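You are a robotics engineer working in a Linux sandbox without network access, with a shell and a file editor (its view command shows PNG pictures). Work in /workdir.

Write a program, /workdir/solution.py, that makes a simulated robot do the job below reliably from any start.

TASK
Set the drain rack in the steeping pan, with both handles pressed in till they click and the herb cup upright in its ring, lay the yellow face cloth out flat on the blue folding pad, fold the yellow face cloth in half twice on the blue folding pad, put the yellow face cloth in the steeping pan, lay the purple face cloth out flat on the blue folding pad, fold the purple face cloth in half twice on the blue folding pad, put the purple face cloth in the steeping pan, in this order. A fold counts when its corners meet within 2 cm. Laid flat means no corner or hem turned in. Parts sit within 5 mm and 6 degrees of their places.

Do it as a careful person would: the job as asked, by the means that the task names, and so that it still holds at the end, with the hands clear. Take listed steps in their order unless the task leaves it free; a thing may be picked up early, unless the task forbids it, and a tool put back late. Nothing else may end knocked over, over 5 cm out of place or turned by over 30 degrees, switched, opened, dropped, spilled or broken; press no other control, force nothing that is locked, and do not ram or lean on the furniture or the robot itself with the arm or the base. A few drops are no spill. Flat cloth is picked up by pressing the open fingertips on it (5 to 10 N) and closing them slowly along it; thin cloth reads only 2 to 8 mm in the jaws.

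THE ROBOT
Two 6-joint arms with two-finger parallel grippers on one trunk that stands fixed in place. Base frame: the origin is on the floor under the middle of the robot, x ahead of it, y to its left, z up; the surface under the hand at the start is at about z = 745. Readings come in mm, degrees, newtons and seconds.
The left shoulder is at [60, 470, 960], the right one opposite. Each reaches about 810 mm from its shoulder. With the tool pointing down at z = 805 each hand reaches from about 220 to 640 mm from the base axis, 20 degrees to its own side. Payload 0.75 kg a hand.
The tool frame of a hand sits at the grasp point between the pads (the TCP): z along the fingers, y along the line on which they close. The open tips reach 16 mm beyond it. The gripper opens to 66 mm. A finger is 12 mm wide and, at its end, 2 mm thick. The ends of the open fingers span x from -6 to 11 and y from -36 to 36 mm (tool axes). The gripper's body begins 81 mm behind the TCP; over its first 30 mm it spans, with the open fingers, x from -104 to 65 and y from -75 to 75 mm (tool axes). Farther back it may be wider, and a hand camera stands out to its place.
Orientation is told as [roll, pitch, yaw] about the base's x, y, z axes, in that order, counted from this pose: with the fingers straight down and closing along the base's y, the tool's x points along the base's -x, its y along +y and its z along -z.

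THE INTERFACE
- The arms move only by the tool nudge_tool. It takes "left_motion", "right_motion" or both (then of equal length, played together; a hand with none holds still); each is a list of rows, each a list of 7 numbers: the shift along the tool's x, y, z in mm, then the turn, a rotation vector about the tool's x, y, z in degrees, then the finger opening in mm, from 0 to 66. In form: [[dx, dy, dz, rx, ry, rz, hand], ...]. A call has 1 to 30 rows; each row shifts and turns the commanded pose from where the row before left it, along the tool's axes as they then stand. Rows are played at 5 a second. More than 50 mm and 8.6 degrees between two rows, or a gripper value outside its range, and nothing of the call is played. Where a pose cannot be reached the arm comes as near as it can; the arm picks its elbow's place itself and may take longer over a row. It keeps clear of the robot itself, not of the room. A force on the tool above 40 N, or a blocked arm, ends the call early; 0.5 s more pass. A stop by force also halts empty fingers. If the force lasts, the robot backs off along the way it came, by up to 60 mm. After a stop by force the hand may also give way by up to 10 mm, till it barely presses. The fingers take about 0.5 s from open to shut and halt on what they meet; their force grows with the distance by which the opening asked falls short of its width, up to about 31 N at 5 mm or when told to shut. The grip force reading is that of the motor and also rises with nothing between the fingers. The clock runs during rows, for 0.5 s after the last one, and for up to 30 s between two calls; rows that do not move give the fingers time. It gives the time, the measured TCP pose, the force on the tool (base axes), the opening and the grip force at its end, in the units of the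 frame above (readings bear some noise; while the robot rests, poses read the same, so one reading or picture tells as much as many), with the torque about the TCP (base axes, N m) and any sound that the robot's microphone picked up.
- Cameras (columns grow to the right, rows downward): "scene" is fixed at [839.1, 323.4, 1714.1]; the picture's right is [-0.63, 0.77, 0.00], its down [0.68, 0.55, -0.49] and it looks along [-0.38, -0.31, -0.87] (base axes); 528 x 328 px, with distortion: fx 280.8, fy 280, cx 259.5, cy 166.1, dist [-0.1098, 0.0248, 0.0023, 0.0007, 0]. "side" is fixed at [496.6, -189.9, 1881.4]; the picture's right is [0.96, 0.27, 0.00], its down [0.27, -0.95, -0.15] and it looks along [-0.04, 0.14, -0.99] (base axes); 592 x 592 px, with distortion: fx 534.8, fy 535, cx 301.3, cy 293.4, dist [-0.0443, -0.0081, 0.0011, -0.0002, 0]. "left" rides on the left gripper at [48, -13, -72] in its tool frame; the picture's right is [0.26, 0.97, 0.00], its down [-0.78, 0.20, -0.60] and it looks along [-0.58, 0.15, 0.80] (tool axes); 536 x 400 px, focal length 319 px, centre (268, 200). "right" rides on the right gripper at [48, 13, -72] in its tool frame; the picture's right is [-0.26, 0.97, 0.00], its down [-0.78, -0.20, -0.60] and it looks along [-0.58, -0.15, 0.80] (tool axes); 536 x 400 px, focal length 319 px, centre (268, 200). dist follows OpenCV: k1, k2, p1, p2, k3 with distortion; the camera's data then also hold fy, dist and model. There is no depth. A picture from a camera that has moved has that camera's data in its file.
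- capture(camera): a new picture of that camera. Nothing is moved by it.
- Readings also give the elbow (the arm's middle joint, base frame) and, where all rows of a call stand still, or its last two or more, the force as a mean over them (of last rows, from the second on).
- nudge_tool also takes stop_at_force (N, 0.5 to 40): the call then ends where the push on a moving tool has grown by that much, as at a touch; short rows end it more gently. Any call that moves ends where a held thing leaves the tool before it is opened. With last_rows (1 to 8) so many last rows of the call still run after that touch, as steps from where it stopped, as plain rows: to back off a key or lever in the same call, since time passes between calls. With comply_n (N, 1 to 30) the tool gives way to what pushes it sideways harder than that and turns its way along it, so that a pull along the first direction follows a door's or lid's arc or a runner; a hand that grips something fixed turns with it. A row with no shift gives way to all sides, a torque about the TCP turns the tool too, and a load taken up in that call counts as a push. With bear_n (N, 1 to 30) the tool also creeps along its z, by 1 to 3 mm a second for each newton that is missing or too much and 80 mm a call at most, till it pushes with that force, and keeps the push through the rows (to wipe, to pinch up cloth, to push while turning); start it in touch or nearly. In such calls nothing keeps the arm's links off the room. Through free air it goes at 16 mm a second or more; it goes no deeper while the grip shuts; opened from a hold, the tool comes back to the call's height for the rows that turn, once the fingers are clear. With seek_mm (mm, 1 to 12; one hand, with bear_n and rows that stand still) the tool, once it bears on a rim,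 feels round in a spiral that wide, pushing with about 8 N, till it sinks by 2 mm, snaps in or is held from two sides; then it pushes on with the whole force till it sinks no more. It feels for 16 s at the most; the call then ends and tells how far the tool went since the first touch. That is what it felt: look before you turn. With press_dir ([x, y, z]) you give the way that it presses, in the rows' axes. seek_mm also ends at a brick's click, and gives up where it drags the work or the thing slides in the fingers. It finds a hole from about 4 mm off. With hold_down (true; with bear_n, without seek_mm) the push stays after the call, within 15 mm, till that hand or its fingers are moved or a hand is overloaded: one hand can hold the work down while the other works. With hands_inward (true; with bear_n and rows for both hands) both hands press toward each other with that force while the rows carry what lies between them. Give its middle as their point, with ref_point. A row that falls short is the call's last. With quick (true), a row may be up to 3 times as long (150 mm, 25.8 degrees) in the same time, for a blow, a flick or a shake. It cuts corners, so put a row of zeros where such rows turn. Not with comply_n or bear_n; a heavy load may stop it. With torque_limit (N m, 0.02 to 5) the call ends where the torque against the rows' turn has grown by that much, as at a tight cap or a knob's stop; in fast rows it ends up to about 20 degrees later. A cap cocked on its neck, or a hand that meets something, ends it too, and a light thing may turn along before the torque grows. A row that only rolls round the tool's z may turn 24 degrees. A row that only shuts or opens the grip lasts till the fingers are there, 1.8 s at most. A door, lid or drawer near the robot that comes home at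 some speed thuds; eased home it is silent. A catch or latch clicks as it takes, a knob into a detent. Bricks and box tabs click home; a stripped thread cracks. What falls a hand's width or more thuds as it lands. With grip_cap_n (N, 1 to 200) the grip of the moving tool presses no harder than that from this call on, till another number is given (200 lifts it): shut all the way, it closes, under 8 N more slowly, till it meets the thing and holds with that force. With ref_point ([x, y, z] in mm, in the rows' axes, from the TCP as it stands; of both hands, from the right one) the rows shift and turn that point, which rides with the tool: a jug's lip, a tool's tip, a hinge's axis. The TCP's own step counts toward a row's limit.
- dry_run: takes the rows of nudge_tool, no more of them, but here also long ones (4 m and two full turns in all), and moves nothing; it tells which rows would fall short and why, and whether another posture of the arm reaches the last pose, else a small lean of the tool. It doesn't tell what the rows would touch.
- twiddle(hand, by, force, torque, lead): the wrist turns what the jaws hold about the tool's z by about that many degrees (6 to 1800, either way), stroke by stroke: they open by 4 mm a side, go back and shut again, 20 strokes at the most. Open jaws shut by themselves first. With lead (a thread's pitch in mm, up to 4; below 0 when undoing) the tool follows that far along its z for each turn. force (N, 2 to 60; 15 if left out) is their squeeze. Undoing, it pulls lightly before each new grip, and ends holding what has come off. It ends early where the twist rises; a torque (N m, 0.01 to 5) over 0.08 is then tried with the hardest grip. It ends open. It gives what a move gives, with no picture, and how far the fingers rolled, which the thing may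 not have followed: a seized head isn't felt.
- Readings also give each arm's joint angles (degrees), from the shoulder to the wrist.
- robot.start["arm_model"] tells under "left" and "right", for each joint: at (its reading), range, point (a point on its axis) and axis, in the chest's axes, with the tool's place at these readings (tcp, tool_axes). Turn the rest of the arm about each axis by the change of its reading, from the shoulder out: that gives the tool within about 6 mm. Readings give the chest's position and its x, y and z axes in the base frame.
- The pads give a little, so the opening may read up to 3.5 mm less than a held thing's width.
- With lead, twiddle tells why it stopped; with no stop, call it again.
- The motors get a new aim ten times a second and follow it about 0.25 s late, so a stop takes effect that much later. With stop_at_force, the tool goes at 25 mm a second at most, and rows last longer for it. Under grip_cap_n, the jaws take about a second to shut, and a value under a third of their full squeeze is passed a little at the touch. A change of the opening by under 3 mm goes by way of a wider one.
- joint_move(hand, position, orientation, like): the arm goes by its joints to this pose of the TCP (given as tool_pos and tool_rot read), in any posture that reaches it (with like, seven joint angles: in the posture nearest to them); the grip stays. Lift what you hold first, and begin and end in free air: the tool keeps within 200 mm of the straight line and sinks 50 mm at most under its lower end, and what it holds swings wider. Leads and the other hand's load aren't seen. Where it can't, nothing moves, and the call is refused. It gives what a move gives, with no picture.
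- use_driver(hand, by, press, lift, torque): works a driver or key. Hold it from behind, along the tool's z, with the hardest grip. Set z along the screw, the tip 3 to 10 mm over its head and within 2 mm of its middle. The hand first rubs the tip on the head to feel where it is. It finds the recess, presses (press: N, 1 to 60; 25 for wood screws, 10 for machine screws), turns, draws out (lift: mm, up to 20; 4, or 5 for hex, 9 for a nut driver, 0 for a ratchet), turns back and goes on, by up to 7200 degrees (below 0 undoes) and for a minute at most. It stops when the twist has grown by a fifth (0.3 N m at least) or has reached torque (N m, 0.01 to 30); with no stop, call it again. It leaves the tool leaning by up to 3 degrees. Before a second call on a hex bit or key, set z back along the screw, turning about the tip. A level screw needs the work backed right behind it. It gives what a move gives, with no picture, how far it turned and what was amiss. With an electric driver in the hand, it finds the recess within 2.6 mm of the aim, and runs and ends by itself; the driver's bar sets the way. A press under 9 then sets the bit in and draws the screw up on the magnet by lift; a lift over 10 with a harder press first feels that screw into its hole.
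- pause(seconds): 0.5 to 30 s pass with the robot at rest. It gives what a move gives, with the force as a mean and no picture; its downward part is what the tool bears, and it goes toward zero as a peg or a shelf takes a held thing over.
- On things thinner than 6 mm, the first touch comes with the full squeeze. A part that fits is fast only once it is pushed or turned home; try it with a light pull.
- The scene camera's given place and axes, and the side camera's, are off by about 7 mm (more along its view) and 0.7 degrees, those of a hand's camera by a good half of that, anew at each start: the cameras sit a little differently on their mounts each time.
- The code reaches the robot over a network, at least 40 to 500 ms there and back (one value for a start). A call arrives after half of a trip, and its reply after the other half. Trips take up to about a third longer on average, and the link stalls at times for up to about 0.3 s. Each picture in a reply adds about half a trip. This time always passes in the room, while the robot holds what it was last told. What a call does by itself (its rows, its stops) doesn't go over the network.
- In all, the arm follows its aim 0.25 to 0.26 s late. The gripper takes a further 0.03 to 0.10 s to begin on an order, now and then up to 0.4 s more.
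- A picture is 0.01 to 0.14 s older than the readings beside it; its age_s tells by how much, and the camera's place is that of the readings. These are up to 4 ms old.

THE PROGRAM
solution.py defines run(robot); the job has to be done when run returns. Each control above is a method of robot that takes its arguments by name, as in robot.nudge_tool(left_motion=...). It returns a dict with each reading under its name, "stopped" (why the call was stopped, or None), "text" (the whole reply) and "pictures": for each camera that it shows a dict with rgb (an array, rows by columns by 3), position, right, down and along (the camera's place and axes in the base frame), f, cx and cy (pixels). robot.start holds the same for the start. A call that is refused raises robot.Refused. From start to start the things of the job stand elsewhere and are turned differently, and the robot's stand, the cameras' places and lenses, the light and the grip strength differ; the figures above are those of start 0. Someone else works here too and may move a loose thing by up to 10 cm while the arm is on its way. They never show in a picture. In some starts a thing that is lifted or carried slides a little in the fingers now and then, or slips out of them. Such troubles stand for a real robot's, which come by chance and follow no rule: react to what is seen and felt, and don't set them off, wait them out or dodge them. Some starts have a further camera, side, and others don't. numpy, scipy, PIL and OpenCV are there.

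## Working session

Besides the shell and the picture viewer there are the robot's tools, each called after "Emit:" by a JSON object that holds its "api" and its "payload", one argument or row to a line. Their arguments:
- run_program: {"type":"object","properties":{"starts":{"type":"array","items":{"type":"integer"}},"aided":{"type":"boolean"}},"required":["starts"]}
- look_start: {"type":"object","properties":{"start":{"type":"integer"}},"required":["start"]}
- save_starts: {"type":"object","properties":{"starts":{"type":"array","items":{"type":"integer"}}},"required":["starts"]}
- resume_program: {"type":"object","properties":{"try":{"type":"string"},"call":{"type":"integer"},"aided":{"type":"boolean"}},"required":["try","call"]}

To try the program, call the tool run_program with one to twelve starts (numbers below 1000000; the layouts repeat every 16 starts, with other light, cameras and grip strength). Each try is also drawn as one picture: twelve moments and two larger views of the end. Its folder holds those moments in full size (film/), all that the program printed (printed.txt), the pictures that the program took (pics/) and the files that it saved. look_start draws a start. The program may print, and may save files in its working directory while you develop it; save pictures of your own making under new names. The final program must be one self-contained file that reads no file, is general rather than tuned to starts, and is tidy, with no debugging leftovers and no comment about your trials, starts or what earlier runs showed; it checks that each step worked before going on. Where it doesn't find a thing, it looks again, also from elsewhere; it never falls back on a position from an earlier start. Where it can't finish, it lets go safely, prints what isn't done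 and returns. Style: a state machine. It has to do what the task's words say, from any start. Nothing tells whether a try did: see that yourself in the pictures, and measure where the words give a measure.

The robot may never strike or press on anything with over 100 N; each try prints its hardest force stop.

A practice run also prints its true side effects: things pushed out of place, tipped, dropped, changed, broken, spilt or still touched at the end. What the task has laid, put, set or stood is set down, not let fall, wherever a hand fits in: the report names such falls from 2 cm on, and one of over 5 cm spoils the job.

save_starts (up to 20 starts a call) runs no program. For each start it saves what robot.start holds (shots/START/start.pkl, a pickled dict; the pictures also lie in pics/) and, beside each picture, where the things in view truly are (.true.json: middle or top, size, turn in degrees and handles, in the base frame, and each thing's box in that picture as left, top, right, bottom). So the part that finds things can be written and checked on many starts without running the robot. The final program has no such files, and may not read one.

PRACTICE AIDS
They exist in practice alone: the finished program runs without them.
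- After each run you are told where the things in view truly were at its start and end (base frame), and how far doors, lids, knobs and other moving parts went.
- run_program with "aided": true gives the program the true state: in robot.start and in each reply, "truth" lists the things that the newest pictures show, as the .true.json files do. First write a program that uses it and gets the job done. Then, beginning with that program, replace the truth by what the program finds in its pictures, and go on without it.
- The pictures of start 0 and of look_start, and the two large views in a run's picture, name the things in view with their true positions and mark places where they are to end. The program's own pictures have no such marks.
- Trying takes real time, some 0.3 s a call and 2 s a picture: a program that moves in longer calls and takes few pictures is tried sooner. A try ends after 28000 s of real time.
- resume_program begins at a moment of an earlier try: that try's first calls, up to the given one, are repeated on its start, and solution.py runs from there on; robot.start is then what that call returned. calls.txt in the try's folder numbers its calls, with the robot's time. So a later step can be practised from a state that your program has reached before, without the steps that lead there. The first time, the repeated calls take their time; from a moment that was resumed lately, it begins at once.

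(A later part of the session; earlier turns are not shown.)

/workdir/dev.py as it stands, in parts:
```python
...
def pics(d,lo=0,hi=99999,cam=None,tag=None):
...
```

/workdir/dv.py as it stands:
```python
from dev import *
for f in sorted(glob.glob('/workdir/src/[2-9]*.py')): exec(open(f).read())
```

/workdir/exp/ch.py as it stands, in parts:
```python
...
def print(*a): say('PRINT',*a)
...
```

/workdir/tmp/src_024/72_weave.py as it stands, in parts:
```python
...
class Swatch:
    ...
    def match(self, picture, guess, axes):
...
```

```bash
cd /workdir; for s in 108 109 110 111 112 114 115 116 117 118 119; do echo "== $s"; grep -E "^PRINT|Traceback|Error" runs/034_start$s/dev.log | cut -c7-90 | uniq -c | awk '{$1=$1};1' | tr '\n' ';' | cut -c1-900; echo; done; head -c 2500 runs/034_start113/dev.log
```

```text
== 108
8 FOLD_TWICE: the pinch did not catch just the two layers;1 The yellow cloth is opened again: the corners of the first fold do not meet;1 The yellow cloth is opened again: the corners of the second fold do not meet;1 FOLD_TWICE: the pinch did not catch just the two layers;1 Not done: folding the yellow cloth and putting it in the pan;1 Not done: folding the purple cloth and putting it in the pan;

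== 109
1 SET_RACK: the handle came out of the rack and was pressed in again;5 FOLD_TWICE: the pinch did not catch just the two layers;1 The yellow cloth is opened again: the corners of the first fold do not meet;1 LAY_OUT: the cloth slipped out of the fingers;5 FOLD_TWICE: the pinch did not catch just the two layers;1 LAY_OUT: the pinch caught no cloth;1 The purple cloth is opened again: the corners of the second fold do not meet;1 Not done: folding the purple cloth and putting it in the pan;

== 110
1 FIT_CUP: the herb cup was moved;2 The yellow cloth is opened again: the corners of the second fold do not meet;7 FOLD_TWICE: the pinch did not catch just the two layers;1 The yellow cloth is opened again: the corners of the first fold do not meet;1 Not done: folding the yellow cloth and putting it in the pan;1 Not done: folding the purple cloth and putting it in the pan;

== 111
1 LAY_OUT: the pinch caught no cloth;8 FOLD_TWICE: the pinch did not catch just the two layers;1 The yellow cloth is opened again: the corners of the first fold do not meet;4 FOLD_TWICE: the pinch did not catch just the two layers;1 The yellow cloth is opened again: the corners of the first fold do not meet;1 Not done: folding the purple cloth and putting it in the pan;

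== 112
1 FOLD_TWICE: the pinch did not catch just the two layers;1 The yellow cloth is opened again: the corners of the second fold do not meet;1 The purple cloth is opened again: the corners of the second fold do not meet;1 LAY_OUT: the pinch caught no cloth;2 The purple cloth is opened again: the corners of the second fold do not meet;1 Not done: folding the purple cloth and putting it in the pan;

== 114
2 The yellow cloth is opened again: the corners of the second fold do not meet;3 FOLD_TWICE: the pinch did not catch just the two layers;1 The purple cloth is opened again: the corners of the first fold do not meet;1 Not done: folding the purple cloth and putting it in the pan;

== 115
1 FOLD_TWICE: the pinch did not catch just the two layers;1 The purple cloth is opened again: forced;1 The purple cloth is opened again: the first fold failed;1 LAY_OUT: the cloth slipped out of the fingers;1 The purple cloth is opened again: forced;1 Not done: folding the purple cloth and putting it in the pan;

== 116
4 FOLD_TWICE: the pinch did not catch just the two layers;1 The yellow cloth is opened again: the corners of the second fold do not meet;4 FOLD_TWICE: the pinch did not catch just the two layers;1 The yellow cloth is opened again: the corners of the first fold do not meet;1 Not done: folding the yellow cloth and putting it in the pan;1 Not done: folding the purple cloth and putting it in the pan;

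== 117
1 LAY_OUT: the cloth slipped out of the fingers;2 The yellow cloth is opened again: the corners of the second fold do not meet;1 Not done: folding the yellow cloth and putting it in the pan;1 Not done: folding the purple cloth and putting it in the pan;

== 118
1 LAY_OUT: the pinch caught no cloth;4 FOLD_TWICE: the pinch did not catch just the two layers;1 The yellow cloth is opened again: the corners of the first fold do not meet;1 The yellow cloth is opened again: the corners of the second fold do not meet;1 The yellow cloth is opened again: the first fold failed;1 Not done: folding the yellow cloth and putting it in the pan;1 Not done: folding the purple cloth and putting it in the pan;

== 119
9 FOLD_TWICE: the pinch did not catch just the two layers;1 The yellow cloth is opened again: the corners of the first fold do not meet;1 LAY_OUT: the cloth slipped out of the fingers;1 The yellow cloth is opened again: the corners of the second fold do not meet;1 FOLD_TWICE: the pinch did not catch just the two layers;1 The yellow cloth is opened again: the corners of the second fold do not meet;1 Not done: folding the yellow cloth and putting it in the pan;1 Not done: folding the purple cloth and putting it in the pan;

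PRINT CALIBRATE: the rack was not seen from enough sides
PRINT CALIBRATE: the rack was not seen from enough sides
PRINT CALIBRATE: the rack was not seen from enough sides
PRINT CALIBRATE: the rack was not seen from enough sides
PRINT Not done: pressing in both handles
PRINT Not done: setting the rack in the pan
PRINT Not done: standing the herb cup in its ring
PRINT Not done: folding the yellow cloth and putting it in the pan
PRINT Not done: folding the purple cloth and putting it in the pan
   T drain  [525, -59, 765] y135 t0 | herb c [299, -431, 774] y-85 t0 | liftin [352, -553, 778] y76 t0 | liftin [313, -21, 782] y-112 t0 | steepi [495, -380, 770] y-90 t0
END 191.0
```

```bash
cd /workdir; for s in 108 109 110 111 112 114 115 116 117 118 119; do echo -n "$s: "; grep -E "^ +P l scoop" runs/034_start$s/dev.log | awk '{for(i=1;i<=NF;i++) if($i=="lean"&&$(i+1)==3) {for(j=1;j<=NF;j++) if($j=="span") sp=$(j+1); printf "%s:%s ", sp, $NF}}'; echo; done; grep -E "^ +P l scoop" runs/034_start108/dev.log | head -12 | cut -c1-220; cat src/40_calib.py | sed -n 1,60p
```

```text
108: 66:6.2 54:6.0 66:6.5 66:6.2 54:5.7 66:6.5 66:6.4 54:6.0 66:5.4 66:6.0 
109: 66:7.1 54:13.1 66:6.6 66:6.1 54:6.8 66:6.5 66:6.1 54:11.5 66:6.0 66:6.1 54:5.2 66:5.1 
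110: 66:4.1 66:5.3 66:6.5 54:6.1 66:6.7 66:6.3 54:6.8 66:7.2 66:6.7 
111: 66:6.1 54:6.5 66:9.2 66:7.0 54:6.5 66:7.1 66:7.1 54:6.7 66:6.5 66:6.6 54:6.3 66:7.8 66:5.3 
112: 66:6.2 54:4.5 66:4.3 66:5.4 66:4.2 66:4.4 
114: 66:4.5 66:4.9 66:4.3 66:6.0 54:6.1 66:6.9 
115: 66:4.8 66:6.2 54:4.9 66:4.7 
116: 66:6.4 54:8.4 66:6.4 66:6.1 54:4.6 66:6.1 54:5.8 66:6.8 66:8.3 
117: 66:4.9 66:4.9 
118: 66:6.6 54:7.7 66:6.5 66:6.5 54:4.5 
119: 66:7.3 54:6.6 66:7.1 66:6.9 54:7.0 66:6.6 66:7.2 54:6.2 66:7.0 66:5.0 66:5.8 54:4.7 
  P l scoop skew 0 roll 12.0 spot [519.9, 208.2] az -83 span 44 lean 12 off [-0.6, 0.3, 1.1] F [18.0, -8.0, 15.0] shut [-2.9, 1.5, -1.6] jaw 2.6
  P l scoop skew 0 roll 0 spot [329.1, 182.7] az 4 span 66 lean 3 off [-0.0, 0.5, 1.4] F [0.0, 1.0, 19.0] shut [-2.8, 3.0, -6.2] jaw 6.2
  P l scoop skew 0 roll 0 spot [326.9, 187.3] az 7 span 54 lean 3 off [-0.5, 2.9, 0.3] F [4.0, -3.0, 7.0] shut [-2.1, 5.2, -1.5] jaw 6.0
  P l scoop skew 0 roll 0 spot [330.2, 185.4] az 6 span 66 lean 3 off [0.8, 1.4, 1.4] F [-3.0, 9.0, 34.0] shut [1.5, -0.2, 1.4] jaw 6.5
  P l scoop skew 0 roll 0 spot [333.4, 183.4] az 5 span 66 lean 3 off [0.9, 2.0, 1.2] F [1.0, 4.0, 24.0] shut [-2.3, 6.3, -7.7] jaw 6.2
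  P l scoop skew 0 roll 0 spot [322.6, 194.4] az 7 span 54 lean 3 off [0.3, 1.9, 1.4] F [-3.0, 7.0, 23.0] shut [-7.4, 1.8, -7.1] jaw 5.7
  P l scoop skew 0 roll 0 spot [318.4, 191.6] az 10 span 66 lean 3 off [0.8, 2.2, 1.3] F [-0.0, 6.0, 26.0] shut [1.8, -0.0, 1.9] jaw 6.5
  P l scoop skew 0 roll 0 spot [328.1, 199.9] az 6 span 66 lean 3 off [3.6, 4.1, -2.3] F [4.0, -1.0, 4.0] shut [2.8, 5.4, -5.1] jaw 6.4
  P l scoop skew 0 roll 0 spot [331.3, 208.9] az 9 span 54 lean 3 off [-0.1, 1.7, 0.1] F [3.0, -4.0, 3.0] shut [-1.2, 2.2, -1.7] jaw 6.0
  P l scoop skew 5 roll 12.0 spot [557.8, 182.6] az -83 span 46 lean 36 off [0.4, 1.7, 1.8] F [18.0, -2.0, 11.0] shut [-1.7, 2.4, -0.6] jaw 3.6
  P l scoop skew 0 roll 0 spot [366.1, 172.5] az -8 span 66 lean 3 off [1.0, 0.1, 1.7] F [4.0, -1.0, 15.0] shut [1.1, 1.8, -0.8] jaw 5.4
  P l scoop skew 0 roll 12.0 spot [548.1, 181.0] az -87 span 44 lean 36 off [1.0, 0.8, 1.9] F [17.0, -3.0, 13.0] shut [-0.7, 3.2, -1.2] jaw 5.2


# ---------------------------------------------------------------- calibration

CALIBRATION_VIEWS = ((380, 10, 0, 0), (230, 0, 0, -65), (390, 45, 60, 0), (390, 15, 60, 60), (390, 45, -35, 60), (300, 42, -65, 30))


def fingertip_pixels(hand, pictures):
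    """Where the two open fingertips end in a hand's pictures, or None without a bright ground behind them."""
    bright = np.max([picture.rgb[..., :2].mean(2) for picture in pictures], 0).astype(np.float32)
    tips = []
    for side in (-1, 1):
        u, v = pictures[0].project(FINGER_TIP * (1, side, 1), hand.mount).round().astype(int)
        crop = cv2.resize(bright[v - 45:v + 45, u - 45:u + 45], None, fx=4, fy=4)
        low, high = np.percentile(crop, [8, 90])
        if high < 1.6 * low:
            return None
        rows, columns = np.nonzero(largest(crop < low + 0.3 * (high - low)))
        lead = -0.45 * side * columns - 0.9 * rows
        foremost = lead > lead.max() - 1.5
        tips.append((vec(columns[foremost].mean(), rows[foremost].mean()) + 0.5) / 4 + (u - 45.5, v - 45.5))
    return np.array(tips)


def fit_arms(hands, sights, tips):
    """Both arms' errors that best explain the sights, and the misfit that is left.

    A sight is (hand, picture, rack as seen from the camera, number of the rack's place).
    """
    size = len(ERROR_SPREAD)
    guesses = {}
    for _, picture, seen, place in sights:
        guess = picture.pose @ seen
        guesses.setdefault(place, Pose(vec(*guess.p[:2], PAD_Z), turn(UP * bearing(guess.R[:, 0]))))
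    both_tips = FINGER_TIP * np.array([[1, -1, 1], [1, 1, 1]])
    known = {}

    def racks_seen(hand, errors):
        key = (hand.side, errors.tobytes())
        if key not in known:
            mount = true_mount(hand.mount, errors)
            known[key] = {index: true_tool(hand.shoulder, picture.reading, errors) @ mount @ seen
                          for index, (who, picture, seen, _) in enumerate(sights) if who is hand}
        return known[key]

    def misfits(x):
        errors = dict(zip(hands, x[:2 * size].reshape(2, size)))
        changes = x[2 * size:].reshape(-1, 6)
        racks = {place: guess @ Pose(change[:3], turn(change[3:])) for (place, guess), change in zip(guesses.items(), changes)}
        found = [racks_seen(hand, errors[hand])[index] for index, (hand, *_) in enumerate(sights)]
        wanted = [racks[sight[3]] for sight in sights]
        parts = [np.array([a.p - b.p for a, b in zip(found, wanted)]) / 0.4,
                 rotvec(np.array([a.R @ b.R.T for a, b in zip(found, wanted)])) / 0.1,
                 changes / vec(200, 200, 1.0, 0.5, 0.5, 30)]
        parts += [(sights[0][1].project(both_tips, true_mount(hand.mount, errors[hand])) - pixels) / 1.5
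                  for hand, pixels in tips.items()]
        parts += [errors[hand] / ERROR_SPREAD for hand in hands]
        return np.concatenate([part.ravel() for part in parts])

    start = np.zeros(2 * size + 6 * len(guesses))
```

```bash
cd /workdir; ls runs/034_start113/pics | head -50 | tr '\n' ' '; head -40 runs/034_start113/calls.txt | cut -c1-160; cat tmp/v.py
```

```text
000_left.json 000_left.png 000_right.json 000_right.png 000_scene.json 000_scene.png 000_side.json 000_side.png 003_scene.json 003_scene.png 005_right.json 005_right.png 008_right.json 008_right.png 010_right.json 010_right.png 013_right.json 013_right.png 015_right.json 015_right.png 018_right.json 018_right.png 022_left.json 022_left.png 024_left.json 024_left.png 027_left.json 027_left.png 029_left.json 029_left.png 032_left.json 032_left.png 034_left.json 034_left.png 039_scene.json 039_scene.png 041_right.json 041_right.png 044_right.json 044_right.png 046_right.json 046_right.png 049_right.json 049_right.png 051_right.json 051_right.png 054_right.json 054_right.png 058_left.json 058_left.png 1 1.6 s joint_move
2 3.2 s joint_move
3 3.5 s capture
4 5.8 s nudge_tool
5 6.0 s capture
6 9.3 s nudge_tool
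7 9.5 s capture
8 13.0 s nudge_tool
9 13.3 s capture
10 16.6 s nudge_tool
11 16.8 s capture
12 19.6 s nudge_tool
13 19.8 s capture
14 22.1 s nudge_tool
15 22.3 s capture
16 25.2 s nudge_tool
17 28.0 s nudge_tool
18 28.2 s capture
19 31.5 s nudge_tool
20 31.7 s capture
21 35.0 s nudge_tool
22 35.2 s capture
23 38.6 s nudge_tool
24 38.9 s capture
25 41.6 s nudge_tool
26 41.8 s capture
27 44.1 s nudge_tool
28 44.4 s capture
29 47.6 s nudge_tool
30 48.6 s joint_move
31 49.5 s joint_move
32 49.8 s capture
33 52.9 s nudge_tool
34 53.1 s capture
35 56.4 s nudge_tool
36 56.6 s capture
37 60.3 s nudge_tool
38 60.6 s capture
39 64.0 s nudge_tool
40 64.2 s capture
from dv import *
import sys
run,lo,hi=sys.argv[1],int(sys.argv[2]),int(sys.argv[3])
cam=sys.argv[4].split(',') if len(sys.argv)>4 and sys.argv[4]!='-' else None
P=pics(run,lo,hi,cam)
cols=int(sys.argv[5]) if len(sys.argv)>5 else 4
w=int(sys.argv[6]) if len(sys.argv)>6 else 380
showp(P[:24],cols,w); print(len(P))
```

```bash
cd /workdir; ./py tmp/v.py 034_start113 3 36 - 4 330; sed -n 60,106p src/40_calib.py; cat src/30_rack_vision.py
```

```text
16
    start = np.zeros(2 * size + 6 * len(guesses))
    fit = least_squares(misfits, start, method="lm", max_nfev=6 * (len(start) + 1), ftol=1e-3)
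    misses = np.linalg.norm(fit.fun[:6 * len(sights)].reshape(2, -1, 3), axis=(0, 2))
    return 2 * fit.cost, dict(zip(hands, fit.x[:2 * size].reshape(2, size))), misses


def calibrate(hands, sights):
    """Set the arms' errors from sights of the rack, which may have been moved once; False if they don't agree."""
    tips = {hand: fingertip_pixels(hand, [picture for who, picture, _ in sights if who is hand]) for hand in hands}
    tips = {hand: pixels for hand, pixels in tips.items() if pixels is not None}
    best = fit_arms(hands, [sight + (0,) for sight in sights], tips)
    if best[0] > 250:
        worst = int(np.argmax(best[2]))
        trials = [[sight + (0,) for index, sight in enumerate(sights) if index != worst]]
        trials += [[sight + (index >= moved,) for index, sight in enumerate(sights)] for moved in range(1, len(sights))]
        for trial in trials:
            best = min(best, fit_arms(hands, trial, tips), key=lambda fit: fit[0])
            if best[0] < 150:
                break
    if best[0] > 600:
        return False
    for hand in hands:
        hand.errors = best[1][hand]
    for hand, picture, _ in sights:
        picture.tool = true_tool(hand.shoulder, picture.reading, hand.errors)
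        picture.pose = picture.tool @ true_mount(hand.mount, hand.errors)
    return True


def parked(hand):
    """A pose high at the hand's own side, clear of the pad and of the cameras' views."""
    point = vec(300, hand.sign * 330, 1060)
    return Pose(point, hand.aim(point, 15))


def gather_sights(body, hand, rack):
    """Look at the rack from several sides; gives the sights and the rack's last pose."""
    sights = []
    for distance, lean, toward, twist in CALIBRATION_VIEWS:
        target = vec(*rack.p[:2], PAD_Z + PLATE_Z)
        body.go(hand, hand.viewpoint(target, distance, lean, -hand.sign * toward, -hand.sign * twist), speed=200, spin=36)
        picture = body.look(hand)
        seen = locate_rack(picture, PAD_Z)
        if seen is not None:
            rack = turned_like(seen, rack)
            sights.append((hand, picture, picture.pose.inverse() @ rack))
    return sights, rack


# ---------------------------------------------------------------- seeing the rack

RACK_HALF = vec(105.0, 145.0)
PLATE_Z = 10.0
HOLE_COUNT = (14, 13)
HOLE_PITCH = vec(13.54, 13.83)
SOCKETS = (vec(0.0, -120.0, 32.0), vec(0.0, 120.0, 32.0))
RING = vec(66.0, -116.0, 22.0)


def sample(image, pixels):
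    """Interpolated image values at pixel positions; NaN outside the image."""
    pixels = np.asarray(pixels, np.float32)
    flat = pixels.reshape(-1, 2)
    count = len(flat)
    flat = np.resize(flat, (count // 1024 * 1024 + 1024, 2)).reshape(-1, 1024, 2)
    values = cv2.remap(np.asarray(image, np.float32), flat, None, cv2.INTER_LINEAR, borderValue=(np.nan,) * 4)
    return values.reshape((-1,) + image.shape[2:])[:count].reshape(pixels.shape[:-1] + image.shape[2:])


def dark_dots(picture):
    """Centres of the small dark spots on bright ground, and that ground's brightness."""
    grey = picture.rgb[..., :2].mean(2).astype(np.float32)
    ground = cv2.morphologyEx(cv2.GaussianBlur(grey, (0, 0), 0.8), cv2.MORPH_CLOSE,
                              cv2.getStructuringElement(cv2.MORPH_ELLIPSE, (25, 25)))
    depth = 1 - grey / np.maximum(ground, 1)
    count, labels, stats, _ = cv2.connectedComponentsWithStats(((depth > 0.3) & (ground > 70)).astype(np.uint8))
    keep = [i for i in range(1, count)
            if 4 <= stats[i, 4] <= 500 and stats[i, 4] > 0.42 * stats[i, 2] * stats[i, 3]]
    if not keep:
        return np.zeros((0, 2)), grey
    centres = ndimage.center_of_mass(np.clip(depth - 0.25, 0, 0.25), labels, keep)
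    return np.array(centres)[:, ::-1], grey


def grow_lattice(flat):
    """Whole-number grid places for those points of a plane that lie on the rack's hole grid."""
    pitch = HOLE_PITCH.mean()
    gaps = np.linalg.norm(flat[:, None] - flat[None], axis=2)
    near = (gaps > 0.6 * pitch) & (gaps < 1.3 * pitch)
    best = (np.zeros(0, int), np.zeros((0, 2)))
    for seed in np.argsort(-(gaps < 2.4 * pitch).sum(1) * (near.sum(1) >= 4))[:40:5]:
        if seed in best[0]:
            continue
        steps = flat[np.argsort(gaps[seed])[1:7]] - flat[seed]
        across = [s for s in steps[1:] if abs(unit(s) @ unit(steps[0])) < 0.5]
        if not across:
            continue
        a, b = steps[0], across[0]
        b = b if a[0] * b[1] - a[1] * b[0] > 0 else -b
        places = (flat - flat[seed]) @ np.linalg.inv(np.array([a, b]))
        for span in (1.5, 2.5, 4.5, 7.5, 14, 14):
            whole = np.round(places)
            fits = (np.abs(places - whole).max(1) < (0.25 if span < 3 else 0.12)) & (np.abs(whole).max(1) < span)
            mapping = cv2.findHomography(flat[fits], whole[fits])[0] if fits.sum() >= 6 else None
            if mapping is None:
                break
            places = cv2.perspectiveTransform(flat[None], mapping)[0]
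        else:
            fits &= (np.abs(whole[:, None] - whole[None, fits]).max(2) == 1).sum(1) >= 3
            if fits.sum() > len(best[0]):
                best = (np.flatnonzero(fits), whole[fits])
    return best


def hole_points(places):
    xy = (places - (np.array(HOLE_COUNT) - 1) / 2) * HOLE_PITCH
    return np.column_stack([xy, np.full(len(xy), PLATE_Z)])


def circle(centre, radius, count=24):
    angles = np.linspace(0, 2 * np.pi, count, endpoint=False)
    return centre + radius * np.column_stack([np.cos(angles), np.sin(angles), np.zeros(count)])


def rectangle(half, z=0.0, step=10.0, corner=0.0):
    """Points along a rectangle's sides, and their outward normals."""
    points, normals = [], []
    for axis in (0, 1):
        along = np.arange(0.5 * step, half[1 - axis] - corner, step)
        for side in (-1, 1):
            for t in np.concatenate([-along[::-1], along]):
                points.append(vec(side * half[0], t, z) if axis == 0 else vec(t, side * half[1], z))
                normals.append(side * np.eye(3)[axis])
    return np.array(points), np.array(normals)


def locate_rack(picture, height, expected=None, trust=5.0):
    """The pose of the rack, standing at about this height, from its holes; None if too few are seen.

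    Where only some holes show, several poses fit them; one near the expected pose gets a start of trust.
    """
    dots, grey = dark_dots(picture)
    if len(dots) < 25:
        return None
    flat = picture.at_height(dots, height + PLATE_Z)[:, :2]
    chosen, places = grow_lattice(flat)
    lined_up = ((places[:, None] == places[None]).sum(1) >= 2).all(1)
    dots, places = dots[chosen[lined_up]], places[lined_up]
    if len(dots) < 25:
        return None
    grey = np.where(picture.rgb.max(2) < 45, np.nan, cv2.GaussianBlur(grey, (0, 0), 0.7))
    rim, outward = rectangle(RACK_HALF, PLATE_Z, corner=12)
    ring_of_places = np.array([(i, j) for i in range(-1, HOLE_COUNT[0] + 1) for j in range(-1, HOLE_COUNT[1] + 1)])
    is_hole = ((ring_of_places >= 0) & (ring_of_places < HOLE_COUNT)).all(1)
    cells = hole_points(ring_of_places)
    ranked = []
    for quarter in range(2):
        turned = places @ np.linalg.matrix_power(np.array([[0, 1], [-1, 0]]), quarter)
        turned = turned - turned.min(0)
        slack = (np.array(HOLE_COUNT) - 1 - turned.max(0)).astype(int)
        if (slack < 0).any():
            continue
        _, r, t = cv2.solvePnP(hole_points(turned), dots, picture.K, picture.dist, flags=cv2.SOLVEPNP_SQPNP)
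        r, t = cv2.solvePnPRefineLM(hole_points(turned), dots, picture.K, picture.dist, r, t)
        base = picture.pose @ Pose(t.ravel(), cv2.Rodrigues(r)[0])
        white = np.nanmedian(sample(grey, picture.project(base.apply(hole_points(turned + 0.5)))))
        for i in range(slack[0] + 1):
            for j in range(slack[1] + 1):
                pose = base @ Pose(-np.append(vec(i, j) * HOLE_PITCH, 0), np.eye(3))

                def shade(points):
                    return sample(grey, picture.project(pose.apply(points))) / white

                holed = np.clip(shade(cells + vec(4.5, 4.5, 0)) - shade(cells), 0, 0.4) - 0.2
                inner, outer = shade(rim - 3 * outward), shade(rim + 4 * outward)
                score = np.nansum(np.where(is_hole, holed, -holed - 0.2)) * 2
                score += np.nansum(np.clip(inner - outer, -0.3, 0.3)) + np.nansum(np.minimum(inner - 0.6, 0))
                if expected is not None:
                    score += trust * math.exp(-(racks_apart(pose, expected).min() / 8) ** 2)
                ranked.append((score, len(ranked), pose))
    return max(ranked)[2] if ranked else None


HALF_TURN = Pose(np.zeros(3), turn(180 * UP))


def turned_like(rack, other):
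    """Of the two poses that the rack's holes allow, the one nearer to another."""
    return rack if rack.R[:, 0] @ other.R[:, 0] > 0 else rack @ HALF_TURN


def racks_apart(rack, other):
    """How far each socket lies from its place in another pose of the rack, seen from above."""
    return np.linalg.norm((turned_like(rack, other).apply(SOCKETS) - other.apply(SOCKETS))[:, :2], axis=1)


def ring_relief(picture, rack):
    """How much shading there is where the rack would have its ring; NaN if that place is hidden."""
    grey = picture.rgb[..., :2].mean(2)
    spots = np.vstack([circle(RING - UP * drop, radius) for radius in (12, 16, 20) for drop in (0, 6)])
    shades = sample(grey, picture.project(rack.apply(spots)))
    if np.isnan(shades).any() or shades.min() < 45:
        return np.nan
    return float(shades.std() / shades.mean())
```

View /workdir/tmp/a.png

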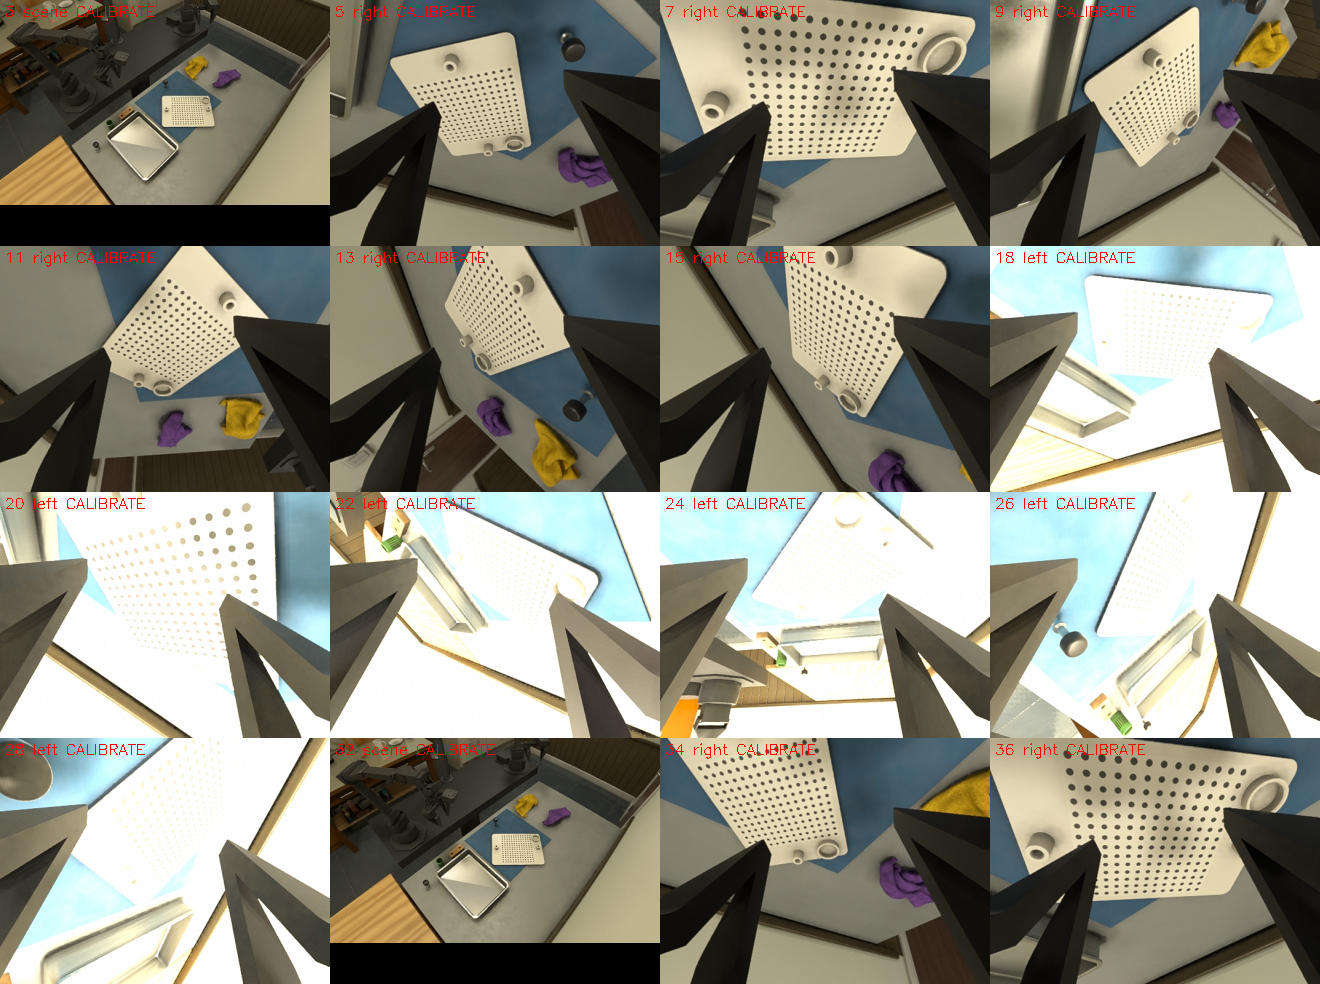

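```bash
cd /workdir; cat > tmp/x1.py <<'E'
from dv import *
import glob
out=[]
for d in sorted(glob.glob('runs/0[12]*_start*')+glob.glob('runs/03*_start*')):
    s=int(d.split('start')[1])
    if any(o[0]==s for o in out): continue
    row=[s]
    for cam in('left','right'):
        f=sorted(glob.glob(d+f'/pics/*_{cam}.png'))
        if len(f)<3: break
        im=cv2.imread(f[1]); row+= [int(np.percentile(im.mean(2),60)), int(100*(im.min(2)>250).mean())]
    else: out.append(row)
out=np.array(out); print(len(out))
for k in(1,3):
    o=out[np.argsort(out[:,k])]; print(o[:4,[0,k,k+1]].tolist(), o[-6:,[0,k,k+1]].tolist())
P=pics('034_start113',18,28,['left'])
ims=[]
for p in P:
    b=p.rgb.min(2).astype(float); ims.append(np.clip((b-175)*3.2,0,255).astype(np.uint8))
cv2.imwrite('tmp/a.png',np.vstack([np.hstack(ims[:3]),np.hstack(ims[3:6])]))
print(P[0].rgb[130,200:260].tolist()[:30])
E
timeout 200 ./py tmp/x1.py; cat src/35_colour.py; cat src/70_cloth_vision.py src/72_weave.py
```

```text
120
[[19, 87, 0], [110, 87, 0], [50, 90, 0], [88, 92, 0]] [[67, 148, 0], [35, 164, 0], [51, 164, 0], [68, 188, 5], [109, 203, 13], [113, 252, 40]]
[[20, 66, 0], [38, 69, 0], [83, 71, 0], [116, 74, 0]] [[78, 113, 0], [100, 113, 0], [85, 124, 0], [69, 125, 0], [117, 125, 0], [37, 128, 0]]
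[[255, 255, 254], [255, 255, 255], [253, 254, 254], [253, 254, 254], [255, 255, 255], [255, 255, 255], [254, 254, 253], [255, 255, 255], [250, 250, 250], [254, 254, 254], [255, 255, 255], [255, 255, 255], [255, 255, 255], [253, 253, 253], [255, 255, 255], [255, 255, 255], [252, 252, 253], [254, 255, 255], [250, 250, 250], [255, 255, 255], [252, 251, 250], [255, 255, 254], [255, 255, 252], [255, 254, 253], [253, 252, 252], [254, 254, 254], [253, 253, 252], [255, 255, 254], [255, 255, 255], [252, 253, 252]]


# ---------------------------------------------------------------- colours and top views

TABLE_Z, PAD_Z = 745.0, 749.0
PAD_HALF = vec(185.0, 190.0)


def tints(rgb):
    """Red over green and blue over green as logarithms, and the brightness."""
    rgb = np.asarray(rgb, np.float32) + 3
    return np.log(rgb[..., 0] / rgb[..., 1]), np.log(rgb[..., 2] / rgb[..., 1]), rgb.max(-1) - 3


def likeness(rgb, colour):
    """How surely each pixel has the colour: above zero for yes."""
    red, blue, bright = tints(rgb)
    if colour == "yellow":
        margin = np.minimum((-blue - 0.98) / 0.5, (red + 0.08) / 0.2)
    elif colour == "purple":
        margin = np.minimum((blue - 0.25) / 0.25, (red - 0.12) / 0.25)
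    elif colour == "blue":
        margin = np.minimum((blue - red - 0.12) / 0.25, np.minimum(-red - 0.1, blue + 0.12) / 0.12)
    else:
        margin = np.minimum((-red - 0.14) / 0.2, (-blue - 0.4) / 0.2)
    return np.clip(np.minimum(margin, (bright - 14) / 10), -1, 1)


class Chart:
    """A grid of level cells over a part of the table; rows go with y and columns with x."""

    def __init__(self, centre, half, step):
        self.step = step
        self.origin = np.asarray(centre[:2], float) - half
        size = (2 * np.ones(2) * half / step).astype(int) + 1
        self.xy = self.origin + step * np.dstack(np.meshgrid(np.arange(size[0]), np.arange(size[1])))

    def points(self, z):
        return np.dstack([self.xy, np.full(self.xy.shape[:2], z)])

    def view(self, picture, z):
        return sample(picture.rgb, picture.project(self.points(z)))

    def cell(self, points):
        return (np.asarray(points)[..., :2] - self.origin) / self.step

    def place(self, cells):
        return self.origin + self.step * np.asarray(cells, float)


WORKTOP = Chart(vec(545, 0), vec(325, 700), 4.0)


def largest(mask):
    count, labels, stats, _ = cv2.connectedComponentsWithStats(mask.astype(np.uint8))
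    return labels == 1 + np.argmax(stats[1:, 4]) if count > 1 else np.zeros(mask.shape, bool)


def disc(radius):
    return cv2.getStructuringElement(cv2.MORPH_ELLIPSE, (2 * int(radius) + 1,) * 2)


def opened(mask, radius):
    return cv2.morphologyEx(mask.astype(np.uint8), cv2.MORPH_OPEN, disc(radius)) > 0


def rough_pad(picture):
    """The middle of the blue patch on the worktop, or None."""
    blue = opened(likeness(np.nan_to_num(WORKTOP.view(picture, PAD_Z)), "blue") > 0.2, 2)
    blue &= WORKTOP.xy[..., 0] > 265
    patch = largest(cv2.dilate(blue.astype(np.uint8), disc(12))) & blue
    if patch.sum() * WORKTOP.step ** 2 < 15000:
        return None
    xy = WORKTOP.xy[patch]
    return np.append(np.percentile(xy, [1, 99], axis=0).mean(0), PAD_Z)


# ---------------------------------------------------------------- seeing a cloth

TOP_VIEW = Chart(vec(530, 0), vec(340, 720), 2.0)
CLOTH_Z = PAD_Z + 2
SIDE = 277.0


def robot_mask(picture):
    """The pixels that the robot's arms and fingers may cover."""
    mask = np.zeros(picture.rgb.shape[:2], np.uint8) if picture.tool is None else finger_mask(picture).astype(np.uint8)
    for *centre, radius in picture.balls:
        ray = centre - picture.pose.p
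        if ray @ picture.pose.R[:, 2] > radius:
            across = Rotation.align_vectors([unit(ray)], [UP])[0].apply(circle(np.zeros(3), radius, 12))
            cv2.fillConvexPoly(mask, np.clip(picture.project(centre + across), -3000, 3000).astype(np.int32), 1)
    return mask > 0


def colour_field(picture, colour):
    """Above zero where a pixel has the colour, and NaN where the robot hides what is there."""
    field = likeness(cv2.GaussianBlur(picture.rgb, (0, 0), 0.7), colour)
    return np.where(robot_mask(picture) & (field < 0.3), np.nan, field)


def enclosed(points):
    return cv2.contourArea(np.array(points)[:, :2].astype(np.float32))


class Corner:
    """A bend of an outline: where its edges meet, which way it points, and how like a cloth's own corner it is."""

    def __init__(self, rim, index):
        arms = [rim[(index + way * np.arange(3, 21)) % len(rim)] for way in (1, -1)]
        middles = [arm.mean(0) for arm in arms]
        ways = [unit(arm[-7:].mean(0) - arm[:7].mean(0)) for arm in arms]
        meeting = middles[0] + ways[0] * np.linalg.lstsq(np.transpose(ways), middles[1] - middles[0], rcond=1e-3)[0][0]
        bow = max(np.abs(np.cross(arm - middle, way)).max() for arm, middle, way in zip(arms, middles, ways))
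        self.index = index
        self.angle = abs(angle_about(UP, *ways))
        self.outward = -unit(ways[0] + ways[1])
        self.bluntness = np.linalg.norm(rim - meeting, axis=1).min()
        self.point = meeting if self.bluntness < 6 else rim[index]
        self.neatness = math.exp(-((self.angle - 90) / 22) ** 2 - (self.bluntness / 10) ** 2 - (bow / 5) ** 2)


class Patch:
    """The part of the worktop that has a colour in all pictures that show it."""

    def __init__(self, pictures, colour, z=CLOTH_Z):
        points = TOP_VIEW.points(z)
        field = np.fmin.reduce([sample(colour_field(picture, colour), picture.project(points)) for picture in pictures])
        mask = opened(np.nan_to_num(field, nan=-1) > 0, 1)
        mask = ndimage.binary_fill_holes(largest(cv2.morphologyEx(mask.astype(np.uint8), cv2.MORPH_CLOSE, disc(2))))
        self.cells = points[mask]
        self.area = len(self.cells) * TOP_VIEW.step ** 2
        self.unseen = points[mask & ndimage.binary_dilation(np.isnan(field) & ~mask, iterations=2)]
        self.inside = TOP_VIEW.step * (ndimage.distance_transform_edt(mask) - ndimage.distance_transform_edt(~mask))
        self.found = self.area > 2500
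        if self.found:
            self.middle = self.cells.mean(0)
            self.rim = self.trace(mask, z)
            self.corners = [Corner(self.rim, index) for index in self.bends()]

    @staticmethod
    def trace(mask, z):
        """The outline, anticlockwise and in steps of 2 mm."""
        cells = max(cv2.findContours(mask.astype(np.uint8), cv2.RETR_EXTERNAL, cv2.CHAIN_APPROX_NONE)[0], key=len)[::-1, 0]
        xy = ndimage.gaussian_filter1d(TOP_VIEW.place(cells), 1, axis=0, mode="wrap")
        run = np.cumsum(np.linalg.norm(xy - np.roll(xy, 1, 0), axis=1))
        steps = np.arange(0, run[-1], 2.0)
        return np.column_stack([*(np.interp(steps, run, part, period=run[-1]) for part in xy.T), np.full(len(steps), z)])

    def bends(self):
        ahead, back = (np.roll(self.rim, shift, 0) - self.rim for shift in (-13, 13))
        angles = np.degrees(np.arctan2(np.cross(ahead, back)[:, 2], (ahead * back).sum(1))) % 360
        return np.flatnonzero((angles == ndimage.minimum_filter1d(angles, 27, mode="wrap")) & (angles < 150))

    def depth(self, points):
        """How far points lie inside the outline."""
        return np.nan_to_num(sample(self.inside, TOP_VIEW.cell(points)), nan=-99)

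    def stray(self, a, b):
        """How far the outline strays from the straight line between two corners, by the way round that strays less."""
        away = np.abs(np.cross(np.roll(self.rim, -a.index, 0) - a.point, unit(b.point - a.point))[:, 2])
        return min(part.max() for part in np.split(away, [(b.index - a.index) % len(away)]))

    def quad(self):
        """The four corners that span the most of it, anticlockwise from the near right one; None if it has fewer."""
        four = max(itertools.combinations(self.corners, 4), key=lambda four: enclosed([c.point for c in four]), default=None)
        if four is None:
            return None
        first = int(np.argmin([corner.point[0] + corner.point[1] for corner in four]))
        return four[first:] + four[:first]

    def lies_flat(self):
        """True if the outline is a whole square with four sharp corners."""
        quad = self.quad()
        if quad is None or min(corner.neatness for corner in quad) < 0.3:
            return False
        points = np.array([corner.point for corner in quad])
        sides = np.linalg.norm(points - np.roll(points, 1, 0), axis=1)
        return sides.min() > max(0.915 * sides.max(), 0.92 * SIDE) and self.area > 0.955 * SIDE ** 2


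def hanging_length(picture, colour, top):
    """How far a cloth hangs down from the point where it is held."""
    rows, columns = np.nonzero(opened(np.nan_to_num(colour_field(picture, colour), nan=-1) > 0.2, 2))
    if len(rows) < 50:
        return 0.0
    rays = picture.rays(np.column_stack([columns, rows]))
    points = picture.pose.p + rays * ((rays[:, :2] @ (top - picture.pose.p)[:2]) / (rays[:, :2] ** 2).sum(1))[:, None]
    near = np.linalg.norm((points - top)[:, :2], axis=1) < 130
    return float(top[2] - points[near, 2].min(initial=top[2]))


def find_pad(pictures):
    """The pose of the blue pad, or None unless its outline shows whole."""
    patch = Patch(pictures, "blue", PAD_Z)
    if patch.area < 30000:
        return None
    centre, size, angle = cv2.minAreaRect(patch.rim[:, :2].astype(np.float32))
    if np.abs(vec(*size) - PAD_HALF.sum()).max() > 25:
        return None
    return Pose(vec(*centre, PAD_Z), turn(UP * wrap(angle, 90)))


# ---------------------------------------------------------------- finding a corner again by the cloth's pattern

SWATCH, SEARCH = 24, 40


def outline_corner(picture, colour, guess, axes):
    """Where one picture shows the outline's corner, near a guess and at its height; the axes run along its hems."""
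    field, across, along = colour_field(picture, colour), np.arange(-36, 36.0, 0.5), np.arange(8, 33.0, 3)
    for _ in range(3):
        for hem, inward in (axes, axes[::-1]):
            values = sample(field, picture.project(guess + along[:, None, None] * hem + across[:, None] * inward))
            first = np.argmax(ndimage.minimum_filter1d(np.nan_to_num(values), 5, origin=-2) > 0, 1)
            seen = (first > 4) & (values[np.arange(len(along)), first - 4] < 0)
            if seen.sum() < 5:
                return None
            slope = np.clip(np.polyfit(along[seen], across[first[seen]], 1)[0], -0.1, 0.1)
            guess = guess + inward * np.median(across[first[seen]] - slope * along[seen])
    return guess


def pattern(picture, cloth, middle, axes, half):
    """The cloth's mottle on a level grid of millimetres; zero where the picture shows something else."""
    steps = np.arange(-half, half + 1.0)
    pixels = picture.project(middle + np.dstack(np.meshgrid(steps, steps)) @ axes)
    shown = cv2.erode((sample(cloth, pixels) > 0.3).astype(np.uint8), disc(4)).astype(np.float32)
    bright = np.log(np.nan_to_num(sample(picture.rgb, pixels)).sum(-1) + 8).astype(np.float32)
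    fine, coarse = (cv2.GaussianBlur(bright * shown, (0, 0), blur) / (cv2.GaussianBlur(shown, (0, 0), blur) + 1e-4)
                    for blur in (1.0, 4.0))
    mottle = (fine - coarse) * shown
    return np.tanh(mottle / (3 * np.abs(mottle).sum() / (shown.sum() + 1) + 1e-4)).astype(np.float32)


class Swatch:
    """The pattern beside one corner of a flat cloth. It shows on both faces; axes run along the corner's two hems."""

    def __init__(self, pictures, colour, corner, axes):
        self.colour, self.patterns = colour, []
        self.INSET = vec(SWATCH + 4, SWATCH + 4)
        for picture in pictures:
            seen = outline_corner(picture, colour, corner, axes)
            if seen is not None:
                around = pattern(picture, colour_field(picture, colour), seen + self.INSET @ axes, axes, SWATCH + 10)
                self.patterns.append(around[10:-10, 10:-10])

    def find(self, pictures, guess, axes):
        """Where the corner lies now, near a guess and at its height; None if the pattern does not show there."""
        matches, middle = [(0, None)], guess + self.INSET @ axes
        for picture in pictures:
            cloth = colour_field(picture, self.colour)
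            for angle in range(-12, 13, 2):
                turned = axes @ turn(UP * angle).T
                around = pattern(picture, cloth, middle, turned, SWATCH + SEARCH)
                for known in self.patterns:
                    _, score, _, at = cv2.minMaxLoc(cv2.matchTemplate(around, known, cv2.TM_CCORR_NORMED))
                    matches.append((score, middle + (vec(*at) - SEARCH - self.INSET) @ turned))
        self.score, corner = max(matches, key=lambda match: match[0])
        return corner if self.score > 0.31 else None
```

View /workdir/tmp/a.png

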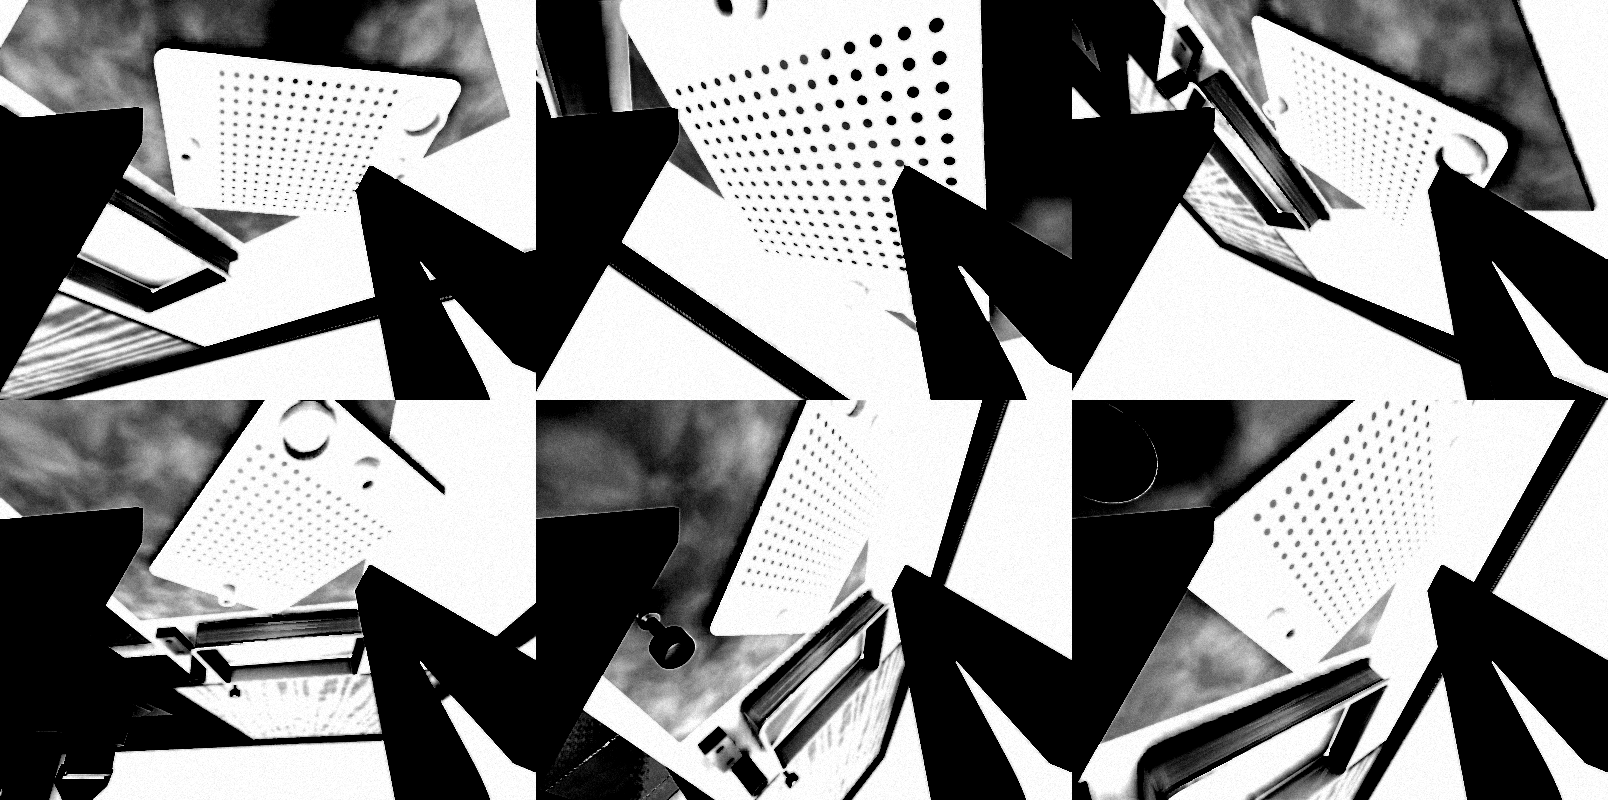

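```bash
cd /workdir; cat tmp/t1.py | head -30; cat tmp/w3.py; cat > tmp/x2.py <<'E'
from dv import *
import glob,pickle,re
for run in('027','028','029','030','034'):
    J=[]
    for d in sorted(glob.glob(f'runs/{run}_start*')):
        for l in open(d+'/dev.log'):
            if re.match(r' +P l scoop',l) and re.search(r'span (66|54) lean 3 ',l):
                J.append((int(re.search(r'span (\d+)',l)[1]),float(l.split()[-1])))
    J=np.array(J)
    if len(J): print(run,len(J),np.sort(J[J[:,0]==66,1]).tolist())
E
./py tmp/x2.py; grep -n "END_PINCH\|def take_end" -A1 src_028/75_cloth.py src_029/75_cloth.py | cut -c1-200; sed -n '/def take_end/,/def second_gap/p' src_028/75_cloth.py
```

```text
import pickle,glob,numpy as np,sys
I=lambda a:np.round(a).astype(int).tolist()
sp=lambda c:np.linalg.norm(c[:,None,:2]-c[None,:,:2],axis=2).max()
def cyc(run):
    for f in sorted(glob.glob('runs/%s_*/rec.pkl'%run)):
        for r in pickle.load(open(f,'rb'))[1:]:
            r['dir']=f.split('/')[1]; yield r
if __name__=='__main__':
  for r in cyc(sys.argv[1]):
    E=r.get('ev',[])
    for i,e in enumerate(E):
        if e['kind']!='scoop' or e['true'] is None: continue
        b=[x for x in E[:i] if x['kind']=='stack'][-1]['true']; a=[x for x in E[i:] if x['kind'] in('stack','pan0')]
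        s=f"{r['start']}{r['colour'][0]} c{r['v']['cap']} {e['v']} adv{e['adv']:.0f} got{(e['shut']-e['spot'])@e['inward']:.0f} jaw{e['jaw']:.1f} y{I((b-e['shut'])[:,1])} lift y{I((e['true']-e['tips'])[:,1])} z{I((e['true']-e['tips'])[:,2])} w{sp(b):.0f}"
        if a and a[0]['true'] is not None:
            s+=f">{sp(a[0]['true']):.0f} {'PAN lay%d'%r['v']['st_lay'] if a[0]['kind']=='pan0' else ''}"
        print(s.replace(', ',','))
import sys; sys.path.insert(0,'tmp')
from t1 import *
for run in sys.argv[1:]:
  for r in cyc(run):
    if r.get('ix') is None or 'fold_twice_El' not in r: continue
    E=r.get('ev',[]); H=[e for e in E if e['kind']=='hem']; m=[e for e in E if e['kind']=='mid']; S=[e for e in E if e['kind']=='stack']
    if not(H and m and S) or S[0]['true'] is None: continue
    h=H[-1]['true']; he=H[-1]['est']; c=m[-1]['true']; t=S[0]['true']
    print(f"{r['start']}{r['colour'][0]} {r['v'].get('f_first',r['v'].get('f_span'))} j{r['fold_twice_Pl']['jaw']:.1f} n{len(H)} R{I((h[1]-h[0])[:2])} est{I((he[1]-he[0])[:2])} L{I((h[2]-h[3])[:2])} est{I((he[2]-he[3])[:2])} draw{I((c-h)[0,1])} mid{I((c[1]-c[0])[:2])} est{I((m[-1]['est'][1]-m[-1]['est'][0])[:2])} | {I((t[1]-t[0])[:2])} {I((t[2]-t[3])[:2])} {I((t[3]-t[0])[:2])}".replace(', ',','))
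034 88 [4.1, 4.2, 4.3, 4.3, 4.4, 4.5, 4.7, 4.8, 4.9, 4.9, 4.9, 5.0, 5.1, 5.3, 5.3, 5.4, 5.4, 5.8, 6.0, 6.0, 6.0, 6.1, 6.1, 6.1, 6.1, 6.1, 6.1, 6.2, 6.2, 6.2, 6.2, 6.3, 6.4, 6.4, 6.4, 6.5, 6.5, 6.5, 6.5, 6.5, 6.5, 6.5, 6.6, 6.6, 6.6, 6.6, 6.7, 6.7, 6.8, 6.9, 6.9, 7.0, 7.0, 7.1, 7.1, 7.1, 7.1, 7.2, 7.2, 7.3, 7.8, 8.3, 9.2]
src_029/75_cloth.py:7:END_PINCHES = ((54.0, 32.0, 5.0, 0.0, 5.0), (66.0, 24.0, 5.0, 0.0, 11.0), (54.0, 32.0, 7.0, 3.0, 13.0))
src_029/75_cloth.py-8-AFTER_FOLD, AFTER_STROKE = vec(0, 0, 1, 1), vec(0, 0.65, 0.8, 1)
--
src_029/75_cloth.py:544:        *manner, flap = END_PINCHES[(self.f_first + self.rejects) % len(END_PINCHES)]
src_029/75_cloth.py-545-        plan = Pinch(hand, point - 4 * inward, inward, *manner)
```

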